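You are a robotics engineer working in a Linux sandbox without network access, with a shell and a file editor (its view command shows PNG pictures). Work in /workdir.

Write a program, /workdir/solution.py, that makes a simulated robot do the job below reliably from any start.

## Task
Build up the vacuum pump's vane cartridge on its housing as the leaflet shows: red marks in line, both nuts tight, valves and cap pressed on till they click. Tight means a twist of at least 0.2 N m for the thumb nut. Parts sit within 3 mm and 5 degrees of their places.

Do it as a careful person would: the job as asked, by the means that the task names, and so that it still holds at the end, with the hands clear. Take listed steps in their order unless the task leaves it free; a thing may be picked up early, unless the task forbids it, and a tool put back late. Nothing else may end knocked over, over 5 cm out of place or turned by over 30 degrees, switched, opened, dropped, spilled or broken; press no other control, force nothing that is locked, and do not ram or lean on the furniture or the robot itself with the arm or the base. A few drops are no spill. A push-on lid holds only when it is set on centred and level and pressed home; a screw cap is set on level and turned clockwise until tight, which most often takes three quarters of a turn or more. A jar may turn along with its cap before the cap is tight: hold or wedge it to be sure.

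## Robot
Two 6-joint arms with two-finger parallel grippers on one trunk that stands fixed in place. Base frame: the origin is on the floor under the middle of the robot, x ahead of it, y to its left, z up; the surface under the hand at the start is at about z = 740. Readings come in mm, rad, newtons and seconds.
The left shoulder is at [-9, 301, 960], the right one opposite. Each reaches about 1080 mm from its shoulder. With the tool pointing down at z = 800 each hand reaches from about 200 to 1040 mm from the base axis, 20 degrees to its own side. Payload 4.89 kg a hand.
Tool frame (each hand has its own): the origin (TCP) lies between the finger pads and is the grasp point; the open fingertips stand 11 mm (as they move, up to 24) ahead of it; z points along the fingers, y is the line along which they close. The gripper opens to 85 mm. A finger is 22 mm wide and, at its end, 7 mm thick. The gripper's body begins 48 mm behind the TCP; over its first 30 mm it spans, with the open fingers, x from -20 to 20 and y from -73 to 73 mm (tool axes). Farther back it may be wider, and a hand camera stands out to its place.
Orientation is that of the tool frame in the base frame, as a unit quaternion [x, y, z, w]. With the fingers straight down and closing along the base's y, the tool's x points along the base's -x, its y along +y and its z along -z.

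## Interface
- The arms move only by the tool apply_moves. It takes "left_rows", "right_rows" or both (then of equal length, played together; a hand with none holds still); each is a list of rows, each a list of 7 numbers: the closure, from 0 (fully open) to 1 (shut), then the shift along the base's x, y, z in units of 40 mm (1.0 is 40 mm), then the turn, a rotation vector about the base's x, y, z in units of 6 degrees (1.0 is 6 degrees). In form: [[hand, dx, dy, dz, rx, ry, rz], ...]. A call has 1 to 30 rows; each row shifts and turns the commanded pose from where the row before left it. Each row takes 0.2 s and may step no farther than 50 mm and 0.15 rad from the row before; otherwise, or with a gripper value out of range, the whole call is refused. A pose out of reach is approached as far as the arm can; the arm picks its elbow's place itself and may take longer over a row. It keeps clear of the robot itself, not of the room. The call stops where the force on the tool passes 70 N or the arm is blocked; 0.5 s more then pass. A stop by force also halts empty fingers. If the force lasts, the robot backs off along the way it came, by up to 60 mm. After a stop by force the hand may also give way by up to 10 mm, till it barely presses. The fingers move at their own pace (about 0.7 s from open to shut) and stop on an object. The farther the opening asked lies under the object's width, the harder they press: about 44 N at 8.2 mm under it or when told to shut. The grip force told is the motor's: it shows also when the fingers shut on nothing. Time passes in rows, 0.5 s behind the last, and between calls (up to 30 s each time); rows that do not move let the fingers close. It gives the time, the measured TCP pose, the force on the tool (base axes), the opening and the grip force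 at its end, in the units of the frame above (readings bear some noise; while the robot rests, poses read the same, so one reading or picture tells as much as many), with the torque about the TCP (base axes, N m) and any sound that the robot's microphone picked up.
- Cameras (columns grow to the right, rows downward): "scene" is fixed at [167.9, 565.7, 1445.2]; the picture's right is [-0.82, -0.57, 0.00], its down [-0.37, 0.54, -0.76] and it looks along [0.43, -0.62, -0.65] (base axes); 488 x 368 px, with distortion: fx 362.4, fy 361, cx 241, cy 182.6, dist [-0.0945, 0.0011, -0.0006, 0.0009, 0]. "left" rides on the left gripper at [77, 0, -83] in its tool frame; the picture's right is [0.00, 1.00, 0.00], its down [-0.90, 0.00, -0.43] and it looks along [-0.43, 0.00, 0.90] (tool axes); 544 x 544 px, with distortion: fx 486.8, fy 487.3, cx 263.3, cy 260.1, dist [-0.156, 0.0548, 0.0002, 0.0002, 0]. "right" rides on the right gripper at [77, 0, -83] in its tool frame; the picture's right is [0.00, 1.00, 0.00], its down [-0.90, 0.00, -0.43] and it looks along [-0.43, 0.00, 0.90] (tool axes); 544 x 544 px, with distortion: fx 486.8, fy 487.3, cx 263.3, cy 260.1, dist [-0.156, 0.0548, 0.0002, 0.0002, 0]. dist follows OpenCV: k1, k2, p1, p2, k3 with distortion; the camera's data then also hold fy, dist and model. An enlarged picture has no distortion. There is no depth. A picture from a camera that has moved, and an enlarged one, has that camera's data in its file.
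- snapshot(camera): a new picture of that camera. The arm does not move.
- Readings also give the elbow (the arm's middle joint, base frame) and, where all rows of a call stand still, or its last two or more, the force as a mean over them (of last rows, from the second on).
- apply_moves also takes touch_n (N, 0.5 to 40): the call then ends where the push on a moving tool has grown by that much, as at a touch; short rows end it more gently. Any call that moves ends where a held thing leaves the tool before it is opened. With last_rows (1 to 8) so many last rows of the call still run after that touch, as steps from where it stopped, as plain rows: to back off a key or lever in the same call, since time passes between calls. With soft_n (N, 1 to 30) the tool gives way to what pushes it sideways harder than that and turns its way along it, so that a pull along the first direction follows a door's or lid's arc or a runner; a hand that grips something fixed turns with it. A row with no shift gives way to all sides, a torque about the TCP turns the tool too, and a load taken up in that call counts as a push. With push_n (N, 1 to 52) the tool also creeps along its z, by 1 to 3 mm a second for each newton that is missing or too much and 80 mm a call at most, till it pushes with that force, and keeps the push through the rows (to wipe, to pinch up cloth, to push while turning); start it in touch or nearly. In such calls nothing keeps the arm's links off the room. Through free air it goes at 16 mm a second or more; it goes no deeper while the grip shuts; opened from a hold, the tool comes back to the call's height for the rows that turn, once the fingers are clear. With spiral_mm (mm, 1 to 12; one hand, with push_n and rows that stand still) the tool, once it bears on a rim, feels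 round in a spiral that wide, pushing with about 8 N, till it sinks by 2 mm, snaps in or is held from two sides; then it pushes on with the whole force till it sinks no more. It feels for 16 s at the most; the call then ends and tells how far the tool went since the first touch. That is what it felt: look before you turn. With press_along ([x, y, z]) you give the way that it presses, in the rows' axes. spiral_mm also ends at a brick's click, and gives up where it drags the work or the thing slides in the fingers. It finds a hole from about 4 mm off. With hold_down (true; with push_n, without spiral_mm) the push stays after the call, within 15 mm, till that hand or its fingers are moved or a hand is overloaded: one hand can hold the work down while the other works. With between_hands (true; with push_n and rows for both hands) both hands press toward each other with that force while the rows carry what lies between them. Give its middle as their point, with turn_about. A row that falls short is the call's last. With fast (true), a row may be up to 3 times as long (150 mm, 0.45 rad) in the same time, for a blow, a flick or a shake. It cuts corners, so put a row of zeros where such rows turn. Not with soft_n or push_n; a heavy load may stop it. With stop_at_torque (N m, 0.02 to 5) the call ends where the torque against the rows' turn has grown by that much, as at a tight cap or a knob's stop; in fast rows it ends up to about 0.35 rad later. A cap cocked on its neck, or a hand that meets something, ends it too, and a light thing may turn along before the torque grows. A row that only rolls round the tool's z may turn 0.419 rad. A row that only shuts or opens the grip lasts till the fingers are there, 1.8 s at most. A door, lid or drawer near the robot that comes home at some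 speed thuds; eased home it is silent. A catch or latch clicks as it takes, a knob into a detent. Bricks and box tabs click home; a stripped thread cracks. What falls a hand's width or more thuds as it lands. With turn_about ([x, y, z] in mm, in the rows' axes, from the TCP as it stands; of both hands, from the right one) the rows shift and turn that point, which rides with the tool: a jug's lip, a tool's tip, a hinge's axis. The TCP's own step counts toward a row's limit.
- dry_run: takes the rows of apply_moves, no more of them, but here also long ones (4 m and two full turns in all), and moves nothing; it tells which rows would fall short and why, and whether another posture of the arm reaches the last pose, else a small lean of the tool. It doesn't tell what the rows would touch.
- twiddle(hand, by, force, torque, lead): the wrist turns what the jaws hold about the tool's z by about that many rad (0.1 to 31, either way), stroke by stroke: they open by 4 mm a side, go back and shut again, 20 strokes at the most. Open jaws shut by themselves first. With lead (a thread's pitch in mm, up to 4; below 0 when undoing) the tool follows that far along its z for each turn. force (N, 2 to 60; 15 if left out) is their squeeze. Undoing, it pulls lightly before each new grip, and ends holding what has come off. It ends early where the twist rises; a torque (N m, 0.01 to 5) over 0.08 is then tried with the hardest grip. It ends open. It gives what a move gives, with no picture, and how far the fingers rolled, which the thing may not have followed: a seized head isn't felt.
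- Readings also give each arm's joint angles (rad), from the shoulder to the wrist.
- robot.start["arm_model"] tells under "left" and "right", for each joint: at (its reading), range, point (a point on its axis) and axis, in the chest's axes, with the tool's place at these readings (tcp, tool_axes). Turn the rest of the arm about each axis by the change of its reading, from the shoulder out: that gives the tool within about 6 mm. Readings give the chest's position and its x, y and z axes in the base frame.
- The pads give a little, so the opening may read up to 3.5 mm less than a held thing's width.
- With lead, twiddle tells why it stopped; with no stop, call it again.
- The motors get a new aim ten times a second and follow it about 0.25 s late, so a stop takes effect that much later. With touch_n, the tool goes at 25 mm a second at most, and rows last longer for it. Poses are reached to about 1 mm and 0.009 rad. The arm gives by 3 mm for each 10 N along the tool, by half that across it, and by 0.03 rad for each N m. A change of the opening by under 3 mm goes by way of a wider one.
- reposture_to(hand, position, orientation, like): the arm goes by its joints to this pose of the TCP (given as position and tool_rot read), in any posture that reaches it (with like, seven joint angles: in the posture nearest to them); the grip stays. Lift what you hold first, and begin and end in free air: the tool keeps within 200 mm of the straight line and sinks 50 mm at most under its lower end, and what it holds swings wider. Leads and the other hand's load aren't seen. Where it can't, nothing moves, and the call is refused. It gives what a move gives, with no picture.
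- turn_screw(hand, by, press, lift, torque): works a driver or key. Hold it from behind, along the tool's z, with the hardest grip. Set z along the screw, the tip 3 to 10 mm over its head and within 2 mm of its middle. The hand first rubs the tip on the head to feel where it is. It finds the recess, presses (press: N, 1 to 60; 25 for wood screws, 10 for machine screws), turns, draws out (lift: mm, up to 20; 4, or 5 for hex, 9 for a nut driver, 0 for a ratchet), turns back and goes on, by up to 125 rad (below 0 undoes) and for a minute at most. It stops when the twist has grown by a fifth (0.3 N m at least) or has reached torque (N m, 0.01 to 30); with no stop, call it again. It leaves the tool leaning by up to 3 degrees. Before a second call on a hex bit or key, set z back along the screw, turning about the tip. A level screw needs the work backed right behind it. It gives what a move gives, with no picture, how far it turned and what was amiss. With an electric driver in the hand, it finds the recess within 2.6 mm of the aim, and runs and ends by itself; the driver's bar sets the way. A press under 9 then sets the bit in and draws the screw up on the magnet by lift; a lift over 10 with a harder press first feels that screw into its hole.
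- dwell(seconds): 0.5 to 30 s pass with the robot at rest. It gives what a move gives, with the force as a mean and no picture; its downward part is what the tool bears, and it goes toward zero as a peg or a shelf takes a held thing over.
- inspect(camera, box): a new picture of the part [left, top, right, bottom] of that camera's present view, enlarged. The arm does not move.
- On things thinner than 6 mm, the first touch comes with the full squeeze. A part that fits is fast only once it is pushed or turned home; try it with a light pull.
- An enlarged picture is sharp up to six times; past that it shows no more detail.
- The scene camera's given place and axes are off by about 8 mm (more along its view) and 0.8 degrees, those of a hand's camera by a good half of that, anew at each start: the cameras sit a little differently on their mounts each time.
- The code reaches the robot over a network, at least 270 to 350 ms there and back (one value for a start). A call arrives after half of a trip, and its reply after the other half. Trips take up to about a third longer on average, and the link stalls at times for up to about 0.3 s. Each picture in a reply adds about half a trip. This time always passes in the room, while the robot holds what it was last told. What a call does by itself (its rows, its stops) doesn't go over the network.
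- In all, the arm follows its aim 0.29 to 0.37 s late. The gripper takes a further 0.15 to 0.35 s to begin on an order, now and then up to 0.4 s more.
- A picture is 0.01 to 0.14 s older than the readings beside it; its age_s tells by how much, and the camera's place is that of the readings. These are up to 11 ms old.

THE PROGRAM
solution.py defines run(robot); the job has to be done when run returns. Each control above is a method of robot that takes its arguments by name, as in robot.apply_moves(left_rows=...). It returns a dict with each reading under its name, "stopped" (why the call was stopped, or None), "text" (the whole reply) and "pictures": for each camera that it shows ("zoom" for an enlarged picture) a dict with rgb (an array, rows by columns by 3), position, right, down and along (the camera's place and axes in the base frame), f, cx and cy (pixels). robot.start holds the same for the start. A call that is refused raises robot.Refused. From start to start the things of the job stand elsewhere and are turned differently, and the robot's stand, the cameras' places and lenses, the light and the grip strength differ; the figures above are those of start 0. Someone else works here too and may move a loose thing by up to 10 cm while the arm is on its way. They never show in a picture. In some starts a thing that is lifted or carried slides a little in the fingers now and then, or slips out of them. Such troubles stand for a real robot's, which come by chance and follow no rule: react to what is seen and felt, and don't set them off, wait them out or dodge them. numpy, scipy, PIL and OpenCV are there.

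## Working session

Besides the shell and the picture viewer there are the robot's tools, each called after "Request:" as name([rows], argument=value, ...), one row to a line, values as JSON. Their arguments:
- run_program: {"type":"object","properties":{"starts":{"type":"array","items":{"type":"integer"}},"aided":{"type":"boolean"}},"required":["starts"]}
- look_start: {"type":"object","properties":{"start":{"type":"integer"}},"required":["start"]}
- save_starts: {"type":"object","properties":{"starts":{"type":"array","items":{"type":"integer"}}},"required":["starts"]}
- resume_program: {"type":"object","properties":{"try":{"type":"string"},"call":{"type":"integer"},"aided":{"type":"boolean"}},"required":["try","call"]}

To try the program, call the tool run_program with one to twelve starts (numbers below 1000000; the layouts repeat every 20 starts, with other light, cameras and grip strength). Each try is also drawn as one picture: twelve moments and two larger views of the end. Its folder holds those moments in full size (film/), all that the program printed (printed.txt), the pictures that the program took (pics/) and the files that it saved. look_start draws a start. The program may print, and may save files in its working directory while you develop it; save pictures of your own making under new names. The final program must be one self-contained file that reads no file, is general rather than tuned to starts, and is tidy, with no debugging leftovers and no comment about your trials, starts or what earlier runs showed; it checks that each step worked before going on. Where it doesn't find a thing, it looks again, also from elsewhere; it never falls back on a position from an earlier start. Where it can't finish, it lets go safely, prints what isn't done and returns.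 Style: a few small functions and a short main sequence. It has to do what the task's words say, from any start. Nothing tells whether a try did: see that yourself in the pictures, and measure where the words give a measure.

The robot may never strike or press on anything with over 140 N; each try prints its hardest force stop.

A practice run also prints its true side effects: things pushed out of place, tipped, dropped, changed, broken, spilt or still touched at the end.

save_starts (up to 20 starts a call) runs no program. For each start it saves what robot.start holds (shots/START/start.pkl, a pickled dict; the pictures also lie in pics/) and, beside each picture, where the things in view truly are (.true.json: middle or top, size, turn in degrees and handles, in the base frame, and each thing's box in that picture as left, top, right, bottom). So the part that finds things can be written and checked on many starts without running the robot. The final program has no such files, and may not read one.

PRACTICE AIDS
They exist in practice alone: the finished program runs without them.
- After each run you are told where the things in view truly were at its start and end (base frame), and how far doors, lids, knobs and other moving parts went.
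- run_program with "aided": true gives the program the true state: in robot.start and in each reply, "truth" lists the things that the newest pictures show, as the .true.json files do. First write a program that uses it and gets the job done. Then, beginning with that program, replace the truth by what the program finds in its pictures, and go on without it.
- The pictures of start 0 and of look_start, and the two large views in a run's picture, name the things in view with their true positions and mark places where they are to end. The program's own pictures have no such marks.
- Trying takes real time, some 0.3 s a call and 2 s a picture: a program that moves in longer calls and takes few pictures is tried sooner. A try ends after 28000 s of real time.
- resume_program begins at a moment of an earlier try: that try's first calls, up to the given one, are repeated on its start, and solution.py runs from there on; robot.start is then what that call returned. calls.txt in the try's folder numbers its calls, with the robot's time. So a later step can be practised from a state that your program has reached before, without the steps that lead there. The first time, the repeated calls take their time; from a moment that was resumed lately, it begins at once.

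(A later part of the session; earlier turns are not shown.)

```bash
cd /workdir && cat src/e_plan.py src/c_bench.py
```

```text
# ---------------------------------------------------------------- planning grips

BODY = np.array([(100.0, 0, -87), (-55, 0, -86), (48, 0, -190), (-48, 0, -190)])


@dataclass(eq=False)
class Step:
    """A place for a part, in the housing's frame."""
    kind: Kind
    x: float
    y: float
    z: float
    gates: tuple          # the heights at which the part meets something that guides it
    surface: float = None  # the height that the fingertips must stay over
    finish: str = ""
    period: float = None  # the turn after which the part is right again; 0 for any turn
    gap: float = 5.0      # how far the fingers open to let go

    def __post_init__(self):
        self.surface = self.z if self.surface is None else self.surface
        self.period = self.kind.period if self.period is None else self.period


def box_points(xs, ys, zs, spacing):
    """Points on the leading face and the two x faces of a box in the tool's frame."""
    x, y, z = (np.linspace(*ends, int(abs(ends[1] - ends[0]) / step) + 2)
               for ends, step in ((xs, spacing), (ys, spacing), (zs, 2 * spacing)))
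    return np.vstack([np.stack(np.meshgrid(*axes), -1).reshape(-1, 3) for axes in ((x, y, zs[:1]), (xs, y, z))])


@lru_cache(maxsize=30)
def hand_points(held, opened):
    """The room that the hand takes as its fingers go from one opening to a wider one."""
    tip, inner, outer = tip_ahead(held), held / 2, opened / 2
    spread = 65 + 12 * opened / FULL_OPENING
    finger = np.vstack([box_points((-11, 11), (inner, outer + 7), (tip, tip - 7), 3),
                        box_points((-11, 11), (inner, outer + 12.5), (tip - 6, tip - 41), 4),
                        box_points((-15, 15), (inner, outer + 33), (tip - 41, tip - 60), 4),
                        box_points((-17.5, 17.5), (min(inner, 9), spread), (tip - 63, -51), 5),
                        box_points((-20, 20), (0, spread), (-51, -106), 5)])
    barrel = [outline(r, r, r, 20)[0] + z * UP for r, z in ((38, -106), (45, -140), (48, -190))]
    return np.vstack([finger, finger * [1, -1, 1], *barrel, box_points((40, 100), (-18, 18), (-87, -125), 5),
                      box_points((-55, -30), (-18, 18), (-86, -125), 5)])


def clearances(arm, tools, points, solids):
    """How much room the hand and the forearm's end have at some poses near one another, up to 6 mm."""
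    points, joints = np.array([apply(tool, points) for tool in tools]), np.array([arm.joints(tool) for tool in tools])
    room, lowest, span = np.full(len(tools), 6.0), points[..., 2].min(0), 150 + 3 * max(map(leaning, tools))
    for solid in solids:
        room = np.minimum(room, distance_from(solid, joints).min(1) - 62)
        if distance_from(solid, apply(tools[0], -20 * UP)) < span:
            room = np.minimum(room, distance_from(solid, points[:, lowest < top_of(solid) + 6]).min(1, initial=6.0))
    return room


def standing_out(solids, z):
    """The solids that rise over a surface which the hand is not going to pass."""
    return [solid for solid in solids if top_of(solid) > z + 1]


def in_reach(arm, tool):
    """Whether the arm gets to a pose from above, with its wrist and the hand's body off the bench."""
    lowest = min(apply(tool, BODY)[:, 2].min(), arm.joints(tool)[:, 2].min() - 62)
    return (lowest > arm.housing[2, 3] - HOUSING_HEIGHT + 10
            and arm.reaches(tool) and arm.reaches(raised(tool, max(0, 890 - tool[2, 3]))))


@dataclass(eq=False)
class Grip:
    """A way to hold a part: its pose in the tool's frame, its width, and the opening round it."""
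    kind: Kind
    pose: np.ndarray
    width: float
    opened: float
    turned: "Grip" = None  # the same grip on the part as it is set down, if it is turned on the way

    @property
    def carried(self):
        return self.turned or self

    def tool(self, place):
        return place @ inverse(self.pose)

    def points(self, gap):
        return hand_points(max(0, self.width - 2), self.width + gap)

    def fits(self, width):
        return max(1.5, self.width - 4) < width < self.width + 2

    def lift(self, depth):
        """How far over its seat the part is let go, if that lies so deep under a surface."""
        tips = apply(inverse(self.pose), [(x, 0, tip_ahead(self.width)) for x in (-11, 11)])
        return max(0.0, depth + 0.8 - tips[:, 2].min())

    def contact(self):
        """How much of the part's axis lies between the pads."""
        kind = self.kind.upright
        axis = apply(self.pose @ self.kind.turn, np.outer(np.arange(kind.neck + 1.5, kind.height - 1, 0.25), UP))
        return 0.25 * np.sum((abs(axis[:, 0]) < 11) & (abs(axis[:, 2] - tip_ahead(self.width) + 15) < 15))


def grip_of(kind, yaw, shift, gap, lean, bite):
    a, b, r, height = kind.size
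    width = 2 * (r + (a - r) * abs(np.sin(np.radians(yaw))) + (b - r) * abs(np.cos(np.radians(yaw)))) * (bite > 0)
    lowest = (1.2 if height > 6 else 0.3) + 11 * np.sin(np.radians(abs(lean)))
    tips = pose(yaw=yaw) @ pose(shift, 0, max(height - bite, lowest), pitch=lean)
    return Grip(kind, inverse(tips @ DOWN @ pose(z=-tip_ahead(max(0, width - 2)))), width, width + gap)


def plain_grips(kind, exact):
    """Batches of like grips that keep a part as it rests, with their costs; exact ones stand upright."""
    a, b, r, _ = kind.size
    reach = 7 if r == b else 9 if a < 20 else 18 if exact else 36
    shifts = [0] if kind is NUT and exact else np.linspace(-reach, reach, 19 if exact else 7)
    skews = [0] if exact or a > 20 else [0, 90] if kind.righted else [0, 90, 75, 105, 60, 120]
    ways = [range(0, 360, 15)] if r == b else [(skew, skew + 180) for skew in skews]
    if kind.righted and kind.size[3] > 5 and r < b:
        shifts = [0]
    leans = [0] if exact or kind.height < 6 else [0, -12, 12, -22, 22, -30, 30]
    bites = [kind.bite] if exact or kind.righted else [kind.bite, 4.0]
    styles = [(1.8 * abs(shift) / reach + 0.1 * abs(lean) + 0.25 * (13 - gap) + 2 * (bite < kind.bite)
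               + 3 * (yaws[0] % 90 > 0), yaws, (shift, gap, lean, bite))
              for yaws in ways for shift in shifts for gap in (13, 8, 5) for lean in leans for bite in bites]
    for cost, yaws, style in sorted(styles, key=lambda style: style[0]):
        yield cost, [grip_of(kind, yaw, *style) for yaw in yaws]


def turning_grip(kind, side, shift, gap, lean):
    """A grip that leans toward the end that is to come up, with the camera on one side or the other."""
    grip = grip_of(kind, 90 - 90 * side, side * shift, gap, side * lean, kind.bite)
    return replace(grip, turned=replace(grip, kind=kind.righted, pose=grip.pose @ kind.turn @ inverse(kind.righted.turn)))


def turning_grips(kind):
    """Batches of like grips that give a fallen part a quarter turn, with their costs."""
    styles, drop = [], 0.7 if kind.upright in (TALL_VANE, SHORT_VANE) else 7
    for lean in (35, 42, 49, 55, 61):
        grips = {shift: turning_grip(kind, 1, shift, 0, lean) for shift in np.arange(-12, kind.size[0] + 15, 0.5)}
        worths = {shift: min(grip.contact(), 8) - 0.5 * grip.turned.lift(0) + 0.01 * shift
                  for shift, grip in grips.items() if grip.contact() > 2 and grip.turned.lift(0) < drop}
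        if worths:
            shift = max(worths, key=worths.get)
            styles += [(0.25 * (13 - gap) + 0.05 * abs(lean - 45) + 0.4 * (8.6 - worths[shift]), side, shift, gap, lean)
                       for side in (1, -1) for gap in (13, 8, 5)]
    for cost, *style in sorted(styles):
        grip = turning_grip(kind, *style)
        yield cost, [replace(grip, pose=grip.pose @ pose(yaw=spin)) for spin in np.arange(0, 360, kind.period or 15)]


def best_setting(arm, grip, step, seat, solids):
    """Of the ways round that a held part may go to its seat, the roomiest: its room and pose."""
    seats = [seat @ pose(yaw=turn) for turn in np.arange(0, 360, step.period or 10)]
    tools = {k: grip.tool(raised(seat, grip.lift(step.surface - step.z))) for k, seat in enumerate(seats)}
    tools = {k: tool for k, tool in tools.items() if in_reach(arm, tool)}
    if not tools:
        return -np.inf, None
    solids = standing_out(solids, seat[2, 3] + step.surface - step.z)
    room = clearances(arm, list(tools.values()), grip.points(step.gap), solids)
    best = np.argmax(np.minimum(room, 3) - [0.004 * abs(arm.twist(tool)) for tool in tools.values()])
    return room[best], seats[list(tools)[best]]


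def best_grip(arm, part, batches, bench, step, seat):
    """The roomiest grip on a part that has room at the part's next seat too."""
    best, best_worth, settings = None, -np.inf, {}
    near, solids = bench.around(part), bench.obstacles(but=part)
    for cost, grips in batches:
        if 10 - cost < best_worth + 0.5:
            break
        grips = [grip for grip in grips if in_reach(arm, grip.tool(part.pose)) and grip.lift(part.sunk) < 0.6]
        if not grips:
            continue
        tools = [grip.tool(part.pose) for grip in grips]
        rooms = clearances(arm, tools, grips[0].points(grips[0].opened - grips[0].width), near)
        for grip, tool, room in zip(grips, tools, rooms):
            key = tuple(np.round(grip.carried.pose[:3, 0 if step.period else 2:], 2).flat)
            if room > 1.2 and key not in settings:
                settings[key] = best_setting(arm, grip.carried, step, seat, solids)[0]
            if room > 1.2 and settings[key] > 0.2:
                worth = min(room, 5) + 2 * min(settings[key], 2.5) - cost - 0.004 * abs(arm.twist(tool))
                if worth > best_worth:
                    best, best_worth = grip, worth
    return best


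def best_drag(arm, part, solids):
    """Where shut fingertips can bear on a part, and the shift that slides it into the open."""
    solids, border = standing_out(solids, part.pose[2, 3] - rise(part)), surround(part, -1, 0.5)
    level = pose(*apply(part.pose, part.size[3] * UP) - part.size[3] * UP, heading(part.pose))
    shifts = 45 * outline(1, 1, 1, 24)[1]
    paths = border + shifts[:, None, None] * np.linspace(0, 1, 7)[:, None, None]
    room = np.min([distance_outside(solid.size, apply(inverse(solid.pose), paths)).min(2) for solid in solids], axis=0)
    worths = np.minimum(room[:, -1], 70) + 20 * np.minimum(room.min(1) - room[0, 0], 0) - 0.2 * shifts[:, 0]
    tips = [grip_of(part.kind, yaw, shift, 0, 0, 0).tool(level) for yaw in range(0, 360, 15) for shift in (0, -7, 7)]
    tools = [tip @ pose(y=side) for tip in tips if in_reach(arm, tip) for side in (0, -4, 4)]
    tools = [tool for tool in tools if clearances(arm, [tool], hand_points(0, 0), solids)[0] > 1]
    tools = sorted(tools, key=lambda tool: apart(tool, part.pose))[:40]
    for shift in shifts[np.argsort(-worths)[:4]] if tools else ():
        rooms = np.min([clearances(arm, [nudged(tool, share * shift) for tool in tools], hand_points(0, 0), solids)
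                        for share in (0, 0.5, 1)], axis=0)
        best = np.argmax(np.minimum(rooms, 3) - [0.15 * apart(tool, part.pose) for tool in tools])
        if rooms[best] > 1:
            return tools[best], shift
    return None


# ---------------------------------------------------------------- the bench

FAMILIES = [[SHORT_STATOR, TALL_STATOR, MIDDLE_PLATE, COVER], [TALL_ROTOR, SHORT_ROTOR],
            [NUT], [CAP], [SEAL], [VALVE], [TALL_VANE], [COLLAR], [SHORT_VANE]]
LEAFLET_HALF_WIDTH, LEAFLET_LENGTH, LEAFLET_LEAN = 209.0, 320.0, 60.0


def wood_at(views, points):
    """Which points of the bench any picture shows as bare wood."""
    return np.any([(lookup(view.colours["wood"], view.project(points)) > 0)
                   & (apply(inverse(view.pose), points)[..., 2] > 50) for view in views], axis=0)


def find_leaflet(views, floor):
    """The leaflet's foot: the edge of the wide gap in the wood behind the housing."""
    cells = np.dstack([*np.mgrid[-600:600:2.0, 0:400:2.0], np.zeros((600, 200))])
    wood = wood_at(views, apply(floor, cells))
    feet = np.mgrid[-220:220:3.0, 70:220:2.0].reshape(2, -1).T

    def bare(yaw, margin):
        half = LEAFLET_HALF_WIDTH + margin
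        border = [(x, -margin, 0) for x in np.linspace(-200, 200, 40)]
        border += [(side * half, y, 0) for side in (-1, 1) for y in range(10, 130, 10)]
        index = np.int32((feet[:, None] + apply(pose(yaw=yaw), border)[:, :2] + [600, 0]) / 2)
        return wood[index[..., 0], index[..., 1].clip(0, 199)].mean(1)

    yaws = np.arange(-15, 15.1, 1.0)
    scores = np.array([bare(yaw, 2) + bare(yaw, 7) - bare(yaw, -2) - bare(yaw, -7) for yaw in yaws])
    turn, foot = np.unravel_index(scores.argmax(), scores.shape)
    paper = floor @ pose(*feet[foot], yaw=yaws[turn], roll=LEAFLET_LEAN)
    return Solid(paper @ pose(0, LEAFLET_LENGTH / 2, -200), (LEAFLET_HALF_WIDTH, LEAFLET_LENGTH / 2, 0.5, 200))


def find_walls(views, z):
    """The walls stand where the wood ends, ahead of the robot and to its right."""
    cells = np.dstack([*np.mgrid[200:1400:4.0, -900:600:4.0], np.full((300, 375), z)])
    wood = wood_at(views, cells)
    back, right = cells[wood.sum(1) > 25, 0, 0].max(), cells[0, wood.sum(0) > 25, 1].min()
    return [Solid(pose(back + 100, 0, z), (100, 2000, 1, 2000)), Solid(pose(0, right - 100, z), (2000, 100, 1, 2000))]


class Bench:
    """What is known of the bench: its fixtures, the loose parts, other things and what is built."""

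    def __init__(self, housing, views):
        self.housing, self.z = housing, housing[2, 3] - HOUSING_HEIGHT
        self.floor = housing @ pose(z=-HOUSING_HEIGHT)
        self.flange = Solid(self.floor, (64, 44, 3, FLANGE_HEIGHT))
        self.leaflet, self.walls = find_leaflet(views, self.floor), find_walls(views, self.z)
        self.rack = self.find_rack(views)
        self.built = [Solid(self.floor, (*PLATE, HOUSING_HEIGHT))]
        self.rotor = np.eye(4)  # how the top rotor sits in the housing's frame
        self.parts, self.clutter = self.pins(), []
        self.upset = set()      # the kinds that may have fallen over
        self.doubts, self.bumps = [], []  # sightings that did not hold, and what the fingers have met

    def find_rack(self, views):
        racks = []
        for view in sorted(views, key=lambda view: -view.colours["steel"][:360].sum()):
            racks = strongest(racks + detect(view, [RACK], self.z, self.open_pixels(view, [self.leaflet])))
            if racks and racks[0].score > 0.7:
                break
        if not racks:
            raise Trouble("the rack is not in sight")
        return racks[0]

    def pins(self):
        return [Part(DOWEL, self.rack.pose @ pose(x, y, SLEEVE_TOP - SLEEVE_DEPTH), 1.0, SLEEVE_DEPTH) for x, y in SLEEVES]

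    def empty_sleeves(self):
        return [pin for pin in self.pins() if not any(overlap(pin, part) for part in self.parts_of(DOWEL))]

    def parts_of(self, kind):
        return [part for part in self.parts if part.kind.upright is kind]

    def sure(self, but=None):
        """The loose parts that have been seen well."""
        return [part for part in self.parts if part is not but and part.score > 0.6]

    def top(self):
        """The topmost plate of the stack."""
        return [solid for solid in self.built if solid.size[:3] == PLATE][-1]

    def add(self, part):
        self.built.append(part)
        if part.kind is COVER:
            self.built += [post(part.pose, 0, 0, 8.6, 17), *[post(part.pose, x, y, 3, 18.3) for x, y in NIPPLES]]

    def fixtures(self):
        """All that stands fast but the flange and the walls."""
        floor, rack = self.floor, self.rack.pose
        return [self.leaflet, self.rack, Solid(rack, (97, 11, 1, 6)), *[post(rack, x, y, 7, SLEEVE_TOP) for x, y in SLEEVES],
                Solid(self.housing, (5.1, 3.5, 1, SHAFT_TOP)), *[post(self.housing, x, y, 3, STUD_TOP) for x, y in STUDS],
                *[post(floor, x, y, 5.5, FLANGE_HEIGHT + 5) for x in (-56, 56) for y in (-36, 36)], *self.built]

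    def obstacles(self, but=None):
        loose = [thing for thing in self.parts + self.clutter if but is None or not overlap(thing, but)]
        return [*self.fixtures(), self.flange, *self.walls, *loose, *self.bumps]

    def around(self, part):
        """What the hand has to keep clear of as it takes a part."""
        if part.tilted:
            return [*self.obstacles(but=part), Solid(raised(self.floor, -1), (2000, 2000, 1, 0))]
        return standing_out(self.obstacles(but=part), part.pose[2, 3] + part.sunk)

    def free_spots(self, kind, but=None):
        """The most open spot in front of the housing on each side, in the housing's frame."""
        solids, best = self.obstacles(but), []
        for side in (1, -1):
            spots = np.array([(side * x, y, 0) for x in range(0, 250, 15) for y in range(-300, -90, 15)], float)
            room = np.min([distance_outside(solid.size, apply(inverse(solid.pose) @ self.floor, spots))
                           for solid in solids], axis=0) - kind.size[0]
            worths = np.minimum(room, 70) - 0.03 * np.linalg.norm(spots, axis=1)
            best.append((worths.max(), *spots[worths.argmax(), :2]))
        return [(x, y) for _, x, y in sorted(best, reverse=True)]

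    def open_pixels(self, view, solids):
        """The pixels near bare wood that these solids do not cover."""
        reach = 45 * view.pixels_per_mm(view.on_plane(view.centre[None], self.z)[0])
        near = cv2.distanceTransform(np.uint8(~view.colours["wood"]), cv2.DIST_L2, 3) < reach
        return near & view.clear & ~silhouettes(view, solids + self.walls, self.z, 2)

    def in_view(self, view, thing):
        return (apply(inverse(view.pose), thing.pose[:3, 3])[2] > 50
                and view.share(view.clear, surround(thing, 0, min(thing.size[3], 24))) > 0.9)

    def visible(self, part, tool):
        """The share of a part that the camera sees past other things from a tool pose."""
        points = np.vstack([surround(part, -1, z, 8) for z in (part.sunk + 2, part.size[3])])
        rays = points + np.linspace(0.02, 1, 40)[:, None, None] * ((tool @ MOUNT)[:3, 3] - points)
        room = np.min([distance_from(solid, rays).min(0) for solid in self.obstacles(but=part)], axis=0)
        local = apply(inverse(tool @ MOUNT), points)
        return np.mean((room > 0) & (abs(local[:, :2]).max(1) < 0.5 * local[:, 2]))

    def doubted(self, kind, spot):
        """Whether a close look has twice failed to show a kind at a spot."""
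        return sum(other is kind.upright and np.linalg.norm((at - spot)[:2]) < 12 for other, at in self.doubts) > 1

    def forget(self, part, doubt=False):
        self.parts = [other for other in self.parts if other is not part]
        if doubt:
            self.doubts.append((part.kind.upright, part.middle))

    def keep(self, found, certain=False):
        found = [part for part in found if certain or not self.doubted(part.kind, part.middle)]
        self.parts = strongest(found + [part for part in self.parts if part.score > 0.25])

    def observe(self, view, wanted):
        """Bring the loose things up to date with one picture."""
        perched = [part for part in self.parts if part.pose[2, 3] > self.z + 5]
        free = self.open_pixels(view, [*self.fixtures(), self.flange, *perched])
        for part in self.parts:
            if self.in_view(view, part) and view.share(free, surround(part, -1, part.size[3])) > 0.8:
                part.score *= 0.85 * (view.share(view.colours["wood"], surround(part, -1, part.size[3])) < 0.5)
        found = []
        for family in FAMILIES:
            kinds = [kind for kind in family if kind in wanted]
            new = detect(view, kinds, self.z, free) if kinds else []
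            if family[0].colour != "black":
                free &= ~silhouettes(view, new, self.z, 1.5)
            found += [part for part in new if not any(overlap(part, solid) for solid in (self.flange, self.rack))]
        self.keep(found + self.racked_vanes(view) * (TALL_VANE in wanted))
        self.note_clutter(view, free)

    def racked_vanes(self, view):
        slots = [Part(TALL_VANE, self.rack.pose @ pose(x, y, RACK_HEIGHT - SLOT_DEPTH), 0.9, SLOT_DEPTH) for x, y in SLOTS]
        return [vane for vane in slots if self.in_view(view, vane)
                and view.share(view.colours["brown"], np.vstack([surround(vane, -1.5, z) for z in (12, 21)])) > 0.2]

    def racked_pins(self, view):
        return [pin for pin in self.empty_sleeves() if refind(view, DOWEL.above(48), pin.pose, 3).score > 0.42]

    def note_clutter(self, view, free):
        """Keep as an obstacle whatever else lies on the wood."""
        scale = view.pixels_per_mm(view.on_plane(view.centre[None], self.z)[0])
        rest = free & ~view.colours["wood"] & ~silhouettes(view, [*self.fixtures(), self.flange, *self.parts], self.z, 5)
        rest = cv2.morphologyEx(np.uint8(rest), cv2.MORPH_OPEN, np.ones((int(3 * scale) + 1,) * 2))
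        self.clutter = [thing for thing in self.clutter if not self.in_view(view, thing)]
        for contour in cv2.findContours(rest, cv2.RETR_EXTERNAL, cv2.CHAIN_APPROX_SIMPLE)[0]:
            (x, y), (length, width), yaw = cv2.minAreaRect(np.float32(view.on_plane(contour[:, 0], self.z)[:, :2]))
            thing = Solid(pose(x, y, self.z, yaw), (length / 2, width / 2, 1, min(60, 1.5 * min(length, width))))
            if (max(length, width) < 120 and x > self.housing[0, 3] - 430
                    and view.share(view.colours["wood"], surround(thing, 4, 0)) > 0.6):
                self.clutter.append(thing)

    def evidence(self, view, kind, but=None):
        """How much each pixel of a picture speaks for a lost part or, below 0, against it."""
        loose, fixed = self.sure(but), [*self.fixtures(), self.flange]
        red_marks = post(self.floor, 0, -PLATE[1], 7, top_of(self.top()) - self.z)
        alike = [self.leaflet, *self.walls, *loose, red_marks, *[part for part in self.built if part.size[:3] != PLATE]]
        alike += [thing for thing in self.clutter if min(thing.size[:2]) > kind.size[0] + 12]
        alike += {"steel": fixed, "black": fixed, "blue": [self.flange, self.built[0]]}.get(kind.colour, [])
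        shows = cv2.morphologyEx(np.uint8(view.colours[kind.colour]), cv2.MORPH_CLOSE, np.ones((5, 5))) > 0
        bare = view.colours["wood"] & ~silhouettes(view, fixed + loose, self.z, 1)
        return np.float32(np.where(shows & ~silhouettes(view, alike, self.z, 2), 1, -0.4 * bare))

    def clues(self, view, kind):
        """The spots where a picture shows a patch of a part's colour that nothing known accounts for."""
        patches = cv2.morphologyEx(np.uint8(self.evidence(view, kind) > 0), cv2.MORPH_OPEN, np.ones((3, 3)))
        _, _, stats, pixels = cv2.connectedComponentsWithStats(patches)
        supports, found = [self.flange, self.rack, self.top()], []
        for area, pixel in zip(stats[1:, cv2.CC_STAT_AREA], pixels[1:]):
            ray = view.on_plane(np.tile(pixel, (24, 1)), self.z + np.arange(120, 0, -5)[:, None])
            hits = np.min([distance_from(support, ray - 5 * UP) for support in supports], axis=0) < 0
            spot = ray[hits.argmax() if hits.any() else -1]
            share = area / view.pixels_per_mm(spot) ** 2 / (2 * kind.size[0] * kind.height)
            if 0.1 < share < 6 and spot[1] < 380 and spot[0] > self.housing[0, 3] - 440 and not self.doubted(kind, spot):
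                found.append((abs(np.log(share)), spot))
        return [spot for _, spot in sorted(found, key=lambda entry: entry[0])[:4]]

    def ground(self, spot, but=None):
        """A function that gives the height of the bench, or of what stands on it, under points near a spot."""
        corner = spot[:2] - 150
        cells = np.dstack([*np.mgrid[:300, :300][::-1], np.zeros((300, 300))]) + [*corner, 0]
        heights = np.full((300, 300), self.z, np.float32)
        for solid in [*self.fixtures(), self.flange, *self.sure(but)]:
            if leaning(solid.pose) < 4 and distance_from(solid, spot) < 150:
                covered = distance_outside(solid.size, apply(inverse(solid.pose), cells)) < -1.5
                heights[covered] = heights[covered].clip(top_of(solid))
        return lambda points: cv2.remap(heights, np.float32(points[..., :2] - corner), None, cv2.INTER_NEAREST,
                                        borderMode=cv2.BORDER_REPLICATE)

    def make_out(self, views, kind, spot, radius, but=None):
        """The best match for a part near a spot, however it may lie there."""
        evidence = [self.evidence(view, kind, but) for view in views]
        return find_fallen(views, evidence, kind, spot, radius, self.ground(spot, but))

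    def search_top(self, view, support, kinds):
        """Look for small parts that rest on the flange, the rack or the stack."""
        z = top_of(support)
        layer = Solid(raised(support.pose, support.size[3]), (*support.size[:3], 16))
        free = view.clear & silhouettes(view, [layer], z, 6) & ~silhouettes(view, standing_out(self.fixtures(), z), z, 0)
        self.keep([part for kind in kinds if kind.size[1] < 20 for part in detect(view, [kind], z, free, 12)
                   if part.score > 0.56 and distance_from(support, raised(part.pose, -9)[:3, 3]) < -1.5])

    def watch_rotor(self, view, housing):
        """Note how the top rotor sits, as long as it is in sight."""
        rotors = [part for part in self.built if isinstance(part, Part) and part.kind in (TALL_ROTOR, SHORT_ROTOR)]
        if rotors and top_of(rotors[-1]) > top_of(self.top()) - 2:
            seat = housing @ inverse(self.housing) @ rotors[-1].pose
            seen = fit([view], rotors[-1].kind.above(12), seat, (0.4, 0.4, 0, 0, 0, 4), 1.5)
            self.rotor = inverse(seat) @ seen.pose if seen.score > 0.4 else np.eye(4)
```

```bash
cd /workdir && cat src/a_shapes.py
```

```text
"""Build up the vacuum pump's vane cartridge on its housing, in the order of the leaflet.

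The hand cameras find the parts by colour and fit edge models to them.  Each part is picked
where the gripper has room, measured again in the fingers, set on under a force guard and then
looked at in its place.  Lengths are in mm, angles in degrees, poses are 4 x 4 matrices.
A part's frame has its origin in the middle of its underside, x along its long side.
"""
import re
from contextlib import suppress
from dataclasses import dataclass, field, replace
from functools import cached_property, lru_cache, partial
from itertools import product

import cv2
import numpy as np
from scipy.spatial.transform import Rotation

UP = np.array([0.0, 0.0, 1.0])


class Trouble(Exception):
    """Something went wrong in a way that calls for a fresh look and another try."""


class Missing(Exception):
    """A part cannot be found anywhere."""


# ---------------------------------------------------------------- poses

def pose(x=0.0, y=0.0, z=0.0, yaw=0.0, pitch=0.0, roll=0.0):
    matrix = np.eye(4)
    matrix[:3, :3] = Rotation.from_euler("ZYX", [yaw, pitch, roll], degrees=True).as_matrix()
    matrix[:3, 3] = x, y, z
    return matrix


def inverse(matrix):
    return np.linalg.inv(matrix)


def apply(matrix, points):
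    return np.asarray(points, float) @ matrix[:3, :3].T + matrix[:3, 3]


def nudged(matrix, shift, turn=(0.0, 0.0, 0.0)):
    """The pose shifted, and turned about its own origin, in the axes it is given in."""
    result = matrix.copy()
    result[:3, :3] = Rotation.from_rotvec(turn, degrees=True).as_matrix() @ matrix[:3, :3]
    result[:3, 3] += shift
    return result


def turn_between(start, end):
    return Rotation.from_matrix(end[:3, :3] @ start[:3, :3].T).as_rotvec(degrees=True)


def heading(matrix):
    """The turn about the vertical, read from the y axis, which is the one that leans least."""
    return np.degrees(np.arctan2(-matrix[0, 1], matrix[1, 1]))


def leaning(matrix):
    """The angle between a pose's z axis and the vertical."""
    return np.degrees(np.arccos(min(1.0, abs(matrix[2, 2]))))


def wrap(angle, period=360.0):
    return (angle + period / 2) % period - period / 2


def apart(first, second):
    return np.linalg.norm(first[:2, 3] - second[:2, 3])


# ---------------------------------------------------------------- shapes
# An edge sample is five vectors: its point, its tangent, the normals of the two faces that meet
# there, and a normal that makes it show as a crease (zero where it shows only as a silhouette).

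@lru_cache(maxsize=500)
def outline(a, b, r, count):
    """Points and outward normals round a rectangle of half sides a, b with corner radius r."""
    angles = np.radians(np.arange(0, 360, 2.0) + 1)
    normals = np.c_[np.cos(angles), np.sin(angles)]
    ring = np.sign(normals) * [a - r, b - r] + r * normals
    ring, normals = np.vstack([ring, ring[:1]]), np.vstack([normals, normals[:1]])
    run = np.r_[0, np.cumsum(np.linalg.norm(np.diff(ring, axis=0), axis=1))]
    stops = (np.arange(count) + 0.5) * run[-1] / count
    points, normals = (np.c_[np.interp(stops, run, v[:, 0]), np.interp(stops, run, v[:, 1]),
                             np.zeros(count)] for v in (ring, normals))
    return points, normals / np.linalg.norm(normals, axis=1, keepdims=True)


def samples(*vectors):
    return np.stack(np.broadcast_arrays(*vectors), axis=1).astype(float)


def rim(a, b, r, z, count, face=UP):
    points, normals = outline(a, b, r, count)
    return samples(points + z * UP, np.cross(UP, normals), face, normals, face)


def mark(x, y, z, r, count=12, a=None, b=None, face=UP):
    """The edge of a round or oblong hole, seen only from the side that it opens to."""
    points, normals = outline(a or r, b or r, r, count)
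    return samples(points + [x, y, z], np.cross(UP, normals), face, face, face)


def line(start, end, count, face=UP):
    start, end = np.array(start, float), np.array(end, float)
    points = start + np.outer((np.arange(count) + 0.5) / count, end - start)
    return samples(points, (end - start) / np.linalg.norm(end - start), face, face, face)


def sides(a, b, r, heights):
    """Upright lines that show where they form the silhouette."""
    facets = 4 if r < 1 else 36
    angles = np.arange(facets) * 2 * np.pi / facets
    left = np.c_[np.cos(angles), np.sin(angles), 0 * angles]
    right = np.roll(left, -1, axis=0)
    middle = (left + right) / np.linalg.norm(left + right, axis=1, keepdims=True)
    points = np.sign(middle) * [a - r, b - r, 0] + r * middle
    return np.vstack([samples(points + z * UP, UP, left, right, 0 * UP) for z in heights])


def prism(a, b, r, foot, top, count):
    return np.vstack([rim(a, b, r, top, count), rim(a, b, r, foot, count // 2, -UP),
                      sides(a, b, r, np.linspace(foot, top, 5)[1:-1])])


def bevel(a, b, z, face):
    """A bevelled end, which shows where it forms the silhouette."""
    points, normals = outline(a, b, 0.5, 20)
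    tangents, slope = np.cross(UP, normals), 0.83 * normals + 0.55 * face
    return np.vstack([samples(points - normals + z * UP, tangents, face, slope, 0 * UP),
                      samples(points + z * UP - 1.5 * face, tangents, slope, normals, 0 * UP)])


def moved(edges, matrix):
    result = edges @ matrix[:3, :3].T
    result[:, 0] += matrix[:3, 3]
    return result


STUDS = [(-37.0, 0.0), (37.0, 0.0)]
DOWEL_HOLES = [(-26.0, -20.5), (26.0, -20.5)]
NIPPLES = [(-17.0, 19.0), (17.0, 19.0)]
STUD_TOP, SHAFT_TOP, HOUSING_HEIGHT, FLANGE_HEIGHT = 87.2, 57.0, 40.0, 12.0
SLOTS, SLEEVES = [(x, -18.0) for x in (-54, -18, 18, 54)], [(-36.0, 18.0), (36.0, 18.0)]
RACK_HEIGHT, SLOT_DEPTH, SLEEVE_TOP, SLEEVE_DEPTH = 17.0, 5.0, 38.0, 25.6


def plate_edges(top, *more):
    holes = [mark(x, y, top, 3.05) for x, y in DOWEL_HOLES] + [mark(x, y, top, 3.3) for x, y in STUDS]
    return np.vstack([rim(47.9, 28.9, 11, top, 72), rim(47.9, 28.9, 11, 0, 24, -UP), *holes, *more])


@dataclass(eq=False)
class Kind:
    """A part's shape as it rests, upright or fallen."""
    name: str
    colour: str
    size: tuple             # half length, half width, corner radius, height
    period: float           # the turn after which it looks the same; 0 for round parts
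    edges: np.ndarray
    bite: float = 6.0       # how far the fingertips reach down its sides
    neck: float = 0.0       # the height below which it is too narrow to grip
    shell: np.ndarray = None  # edges that hold from all sides, if the others hold only from above
    righted: "Kind" = None  # what a fallen kind becomes by a quarter turn that lifts its x axis
    turn: np.ndarray = field(default_factory=pose)  # the upright part's pose in this frame

    @property
    def height(self):
        return self.size[3]

    @property
    def upright(self):
        return self.righted.upright if self.righted else self

    @property
    def round(self):
        return self.upright.size[2] == self.upright.size[1]

    @property
    def all_round(self):
        return self.edges if self.shell is None else self.shell

    def above(self, z):
        """The same kind with only those edges that lie over a height."""
        edges, shell = (some[some[:, 0, 2] > z] for some in (self.edges, self.all_round))
        return replace(self, edges=edges, shell=shell)


def round_kind(name, colour, r, height, foot, top, marks, rings, **rest):
    """A round part, with marks on its top and rings of these radii on its underside."""
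    edges = np.vstack([prism(r, r, r, foot, top, 40), *marks])
    shell = np.vstack([rim(r, r, r, top, 32), rim(r, r, r, foot, 32, -UP), sides(r, r, r, np.linspace(foot, top, 7)[1:-1]),
                       *marks, *[mark(0, 0, 0, ring, 32, face=-UP) for ring in rings]])
    return Kind(name, colour, (r, r, r, height), 0, edges, shell=shell, **rest)


def rotor_kind(name, height):
    r = 17.7
    body = prism(r, r, r, 0, height, 56)
    slots = [line((7.5 * sx, 2.5 * sy, height), (17 * sx, 2.5 * sy, height), 7) for sx in (-1, 1) for sy in (-1, 1)]
    edges = np.vstack([body[abs(body[:, 0, 1]) > 3], mark(0, 0, height, 0.2, 20, 5.55, 4.0), *slots])
    return Kind(name, "steel", (r, r, r, height), 180, edges, 12, shell=body)


def vane_kind(name, colour, height, bite):
    a, b = 6.25, 1.95
    shell = np.vstack([bevel(a, b, 0, -UP), bevel(a, b, height, UP), sides(a, b, 0.5, np.arange(2.3, height - 2, 1.57))])
    return Kind(name, colour, (a, b, 0.5, height), 180, prism(a, b, 0.5, 0.6, height - 1.2, 32), bite, shell=shell)


def lying(kind, period, yaw=0):
    """A kind on its side; with a yaw of 90, on its broad side."""
    deep, wide = kind.size[1::-1] if yaw else kind.size[:2]
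    turn = pose(-kind.height / 2, 0, deep, pitch=90) @ pose(yaw=yaw)
    return Kind(kind.name, kind.colour, (kind.height / 2, wide, 0.5, 2 * deep), period, moved(kind.all_round, turn),
                deep + 5, righted=kind, turn=turn)


def upside_down(side):
    kind = side.righted
    turn = pose(z=kind.height, pitch=180)
    return Kind(kind.name, kind.colour, kind.size, 0, moved(kind.all_round, turn), kind.height - 3, righted=side, turn=turn)


PLATE = (48.0, 29.0, 11.0)
SEAL = round_kind("shaft seal", "red", 11, 8, 0.25, 7.85, [mark(0, 0, 7.4, 6.6, 24)], [6.6], bite=4.5)
TALL_ROTOR, SHORT_ROTOR = rotor_kind("tall rotor", 23.8), rotor_kind("short rotor", 15.8)
TALL_STATOR, SHORT_STATOR = (Kind(name, "steel", (*PLATE, h), 360, plate_edges(h, mark(0, 3.3, h, 22.1, 32)), bite)
                             for name, h, bite in (("tall stator", 24.0, 16), ("short stator", 16.0, 13)))
TALL_VANE, SHORT_VANE = vane_kind("tall vane", "brown", 23.6, 12), vane_kind("short vane", "black", 15.6, 8.5)
MIDDLE_PLATE = Kind("middle plate", "steel", (*PLATE, 10.0), 360,
                    plate_edges(10, mark(0, 0, 10, 6.8, 16), mark(0, 22, 10, 2.75)), 8)
COVER = Kind("end cover", "steel", (*PLATE, 12.0), 360,
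             plate_edges(12, mark(0, 0, 17, 8.6, 12), mark(0, 0, 17, 6.8, 12),
                         *[mark(x, y, 18.3, 3) for x, y in NIPPLES]), 10)
DOWEL = Kind("dowel pin", "steel", (2.5, 2.5, 2.5, 84.0), 0,
             np.vstack([sides(2.5, 2.5, 2.5, np.linspace(4, 80, 20)), rim(1.6, 1.6, 1.6, 84, 16),
                        rim(1.6, 1.6, 1.6, 0, 16, -UP)]), 9)
COLLAR = round_kind("spacer collar", "black", 8, 10, 0.6, 9.5, [mark(0, 0, 10.1, 3.95, 16)], [3.95], bite=8)
NUT = round_kind("thumb nut", "brass", 12.45, 15, 5, 14.5, [mark(0, 0, 15.2, 3.95, 16)], [3.95, 6.7], bite=9, neck=5)
CAP = round_kind("bearing cap", "blue", 12.15, 12, 0.2, 11.2, [], [10.45], bite=8)
VALVE = round_kind("exhaust valve", "green", 7, 12, 0.35, 11.3, [], [4.3], bite=6)

FALLEN = {kind: [lying(kind, 180, 90), lying(kind, 180)] for kind in (TALL_VANE, SHORT_VANE)}
FALLEN |= {kind: [lying(kind, 180)] for kind in (SEAL, TALL_ROTOR, SHORT_ROTOR, DOWEL, COLLAR)}
FALLEN |= {kind: [side := lying(kind, 360), upside_down(side)] for kind in (NUT, CAP, VALVE)}

HOUSING = Kind("housing", "steel", (*PLATE, 0.0), 360,
               np.vstack([rim(48, 29, 11, 0, 96), mark(0, 0, 0, 11.65, 32),
                          *[mark(x, y, 0, 3.1, 16) for x, y in DOWEL_HOLES],
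                          *[mark(x, y, STUD_TOP, 2.0) for x, y in STUDS],
                          *[moved(sides(2.85, 2.85, 2.85, np.linspace(5, 80, 12)), pose(x, y)) for x, y in STUDS]]))
RACK = Kind("rack", "steel", (75.0, 34.0, 0.5, RACK_HEIGHT), 360,
            np.vstack([rim(75, 34, 0.5, RACK_HEIGHT, 96), *[mark(x, y, SLEEVE_TOP, 6) for x, y in SLEEVES],
                       *[mark(x, y, RACK_HEIGHT, 0.2, 12, 7, 2.5) for x, y in SLOTS]]))


@dataclass(eq=False)
class Part:
    kind: Kind
    pose: np.ndarray
    score: float = 1.0
    sunk: float = 0.0  # how deep it stands in a hole or slot

    @property
    def size(self):
        return self.kind.size

    @property
    def middle(self):
        return apply(self.pose, self.kind.height / 2 * UP)

    @property
    def tilted(self):
        return rise(self) > 0.4 or leaning(self.pose) > 4

    @property
    def body(self):
        """The part in the frame that it has when it stands upright."""
        return Part(self.kind.upright, self.pose @ self.kind.turn)


@dataclass(eq=False)
class Solid:
    """Something to keep clear of: a rounded box that reaches down from its top without end."""
    pose: np.ndarray
    size: tuple


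def post(frame, x, y, radius, height):
    return Solid(frame @ pose(x, y), (radius, radius, radius, height))


def rise(solid):
    """How far the highest corner of a leaning solid's top lies over the top's middle."""
    return abs(solid.pose[2, :2]) @ solid.size[:2]


def top_of(solid):
    return solid.pose[2, 3] + solid.size[3] + rise(solid)


def distance_outside(size, points):
    """Signed distance in plan from a rounded rectangle."""
    a, b, r = size[:3]
    dx, dy = abs(points[..., 0]) - a + r, abs(points[..., 1]) - b + r
    return np.hypot(np.maximum(dx, 0), np.maximum(dy, 0)) + np.minimum(np.maximum(dx, dy), 0) - r


def distance_from(solid, points):
    local = apply(inverse(solid.pose), points)
    return np.maximum(distance_outside(solid.size, local), local[..., 2] - solid.size[3])


def surround(solid, margin, z, count=32):
    return apply(solid.pose, outline(*[max(v + margin, 0.1) for v in solid.size[:3]], count)[0] + z * UP)


def stacked(first, second):
    """Whether either one is high enough to rest on the other."""
    return abs(first.pose[2, 3] - second.pose[2, 3]) > max(6, min(first, second, key=top_of).size[3] - 2)


def overlap(first, second):
    """Whether either one reaches well into the other."""
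    return any(distance_outside(one.size, apply(inverse(one.pose), surround(other, -3.5, 0))).min() < 1.5
               for one, other in ((first, second), (second, first)))
```

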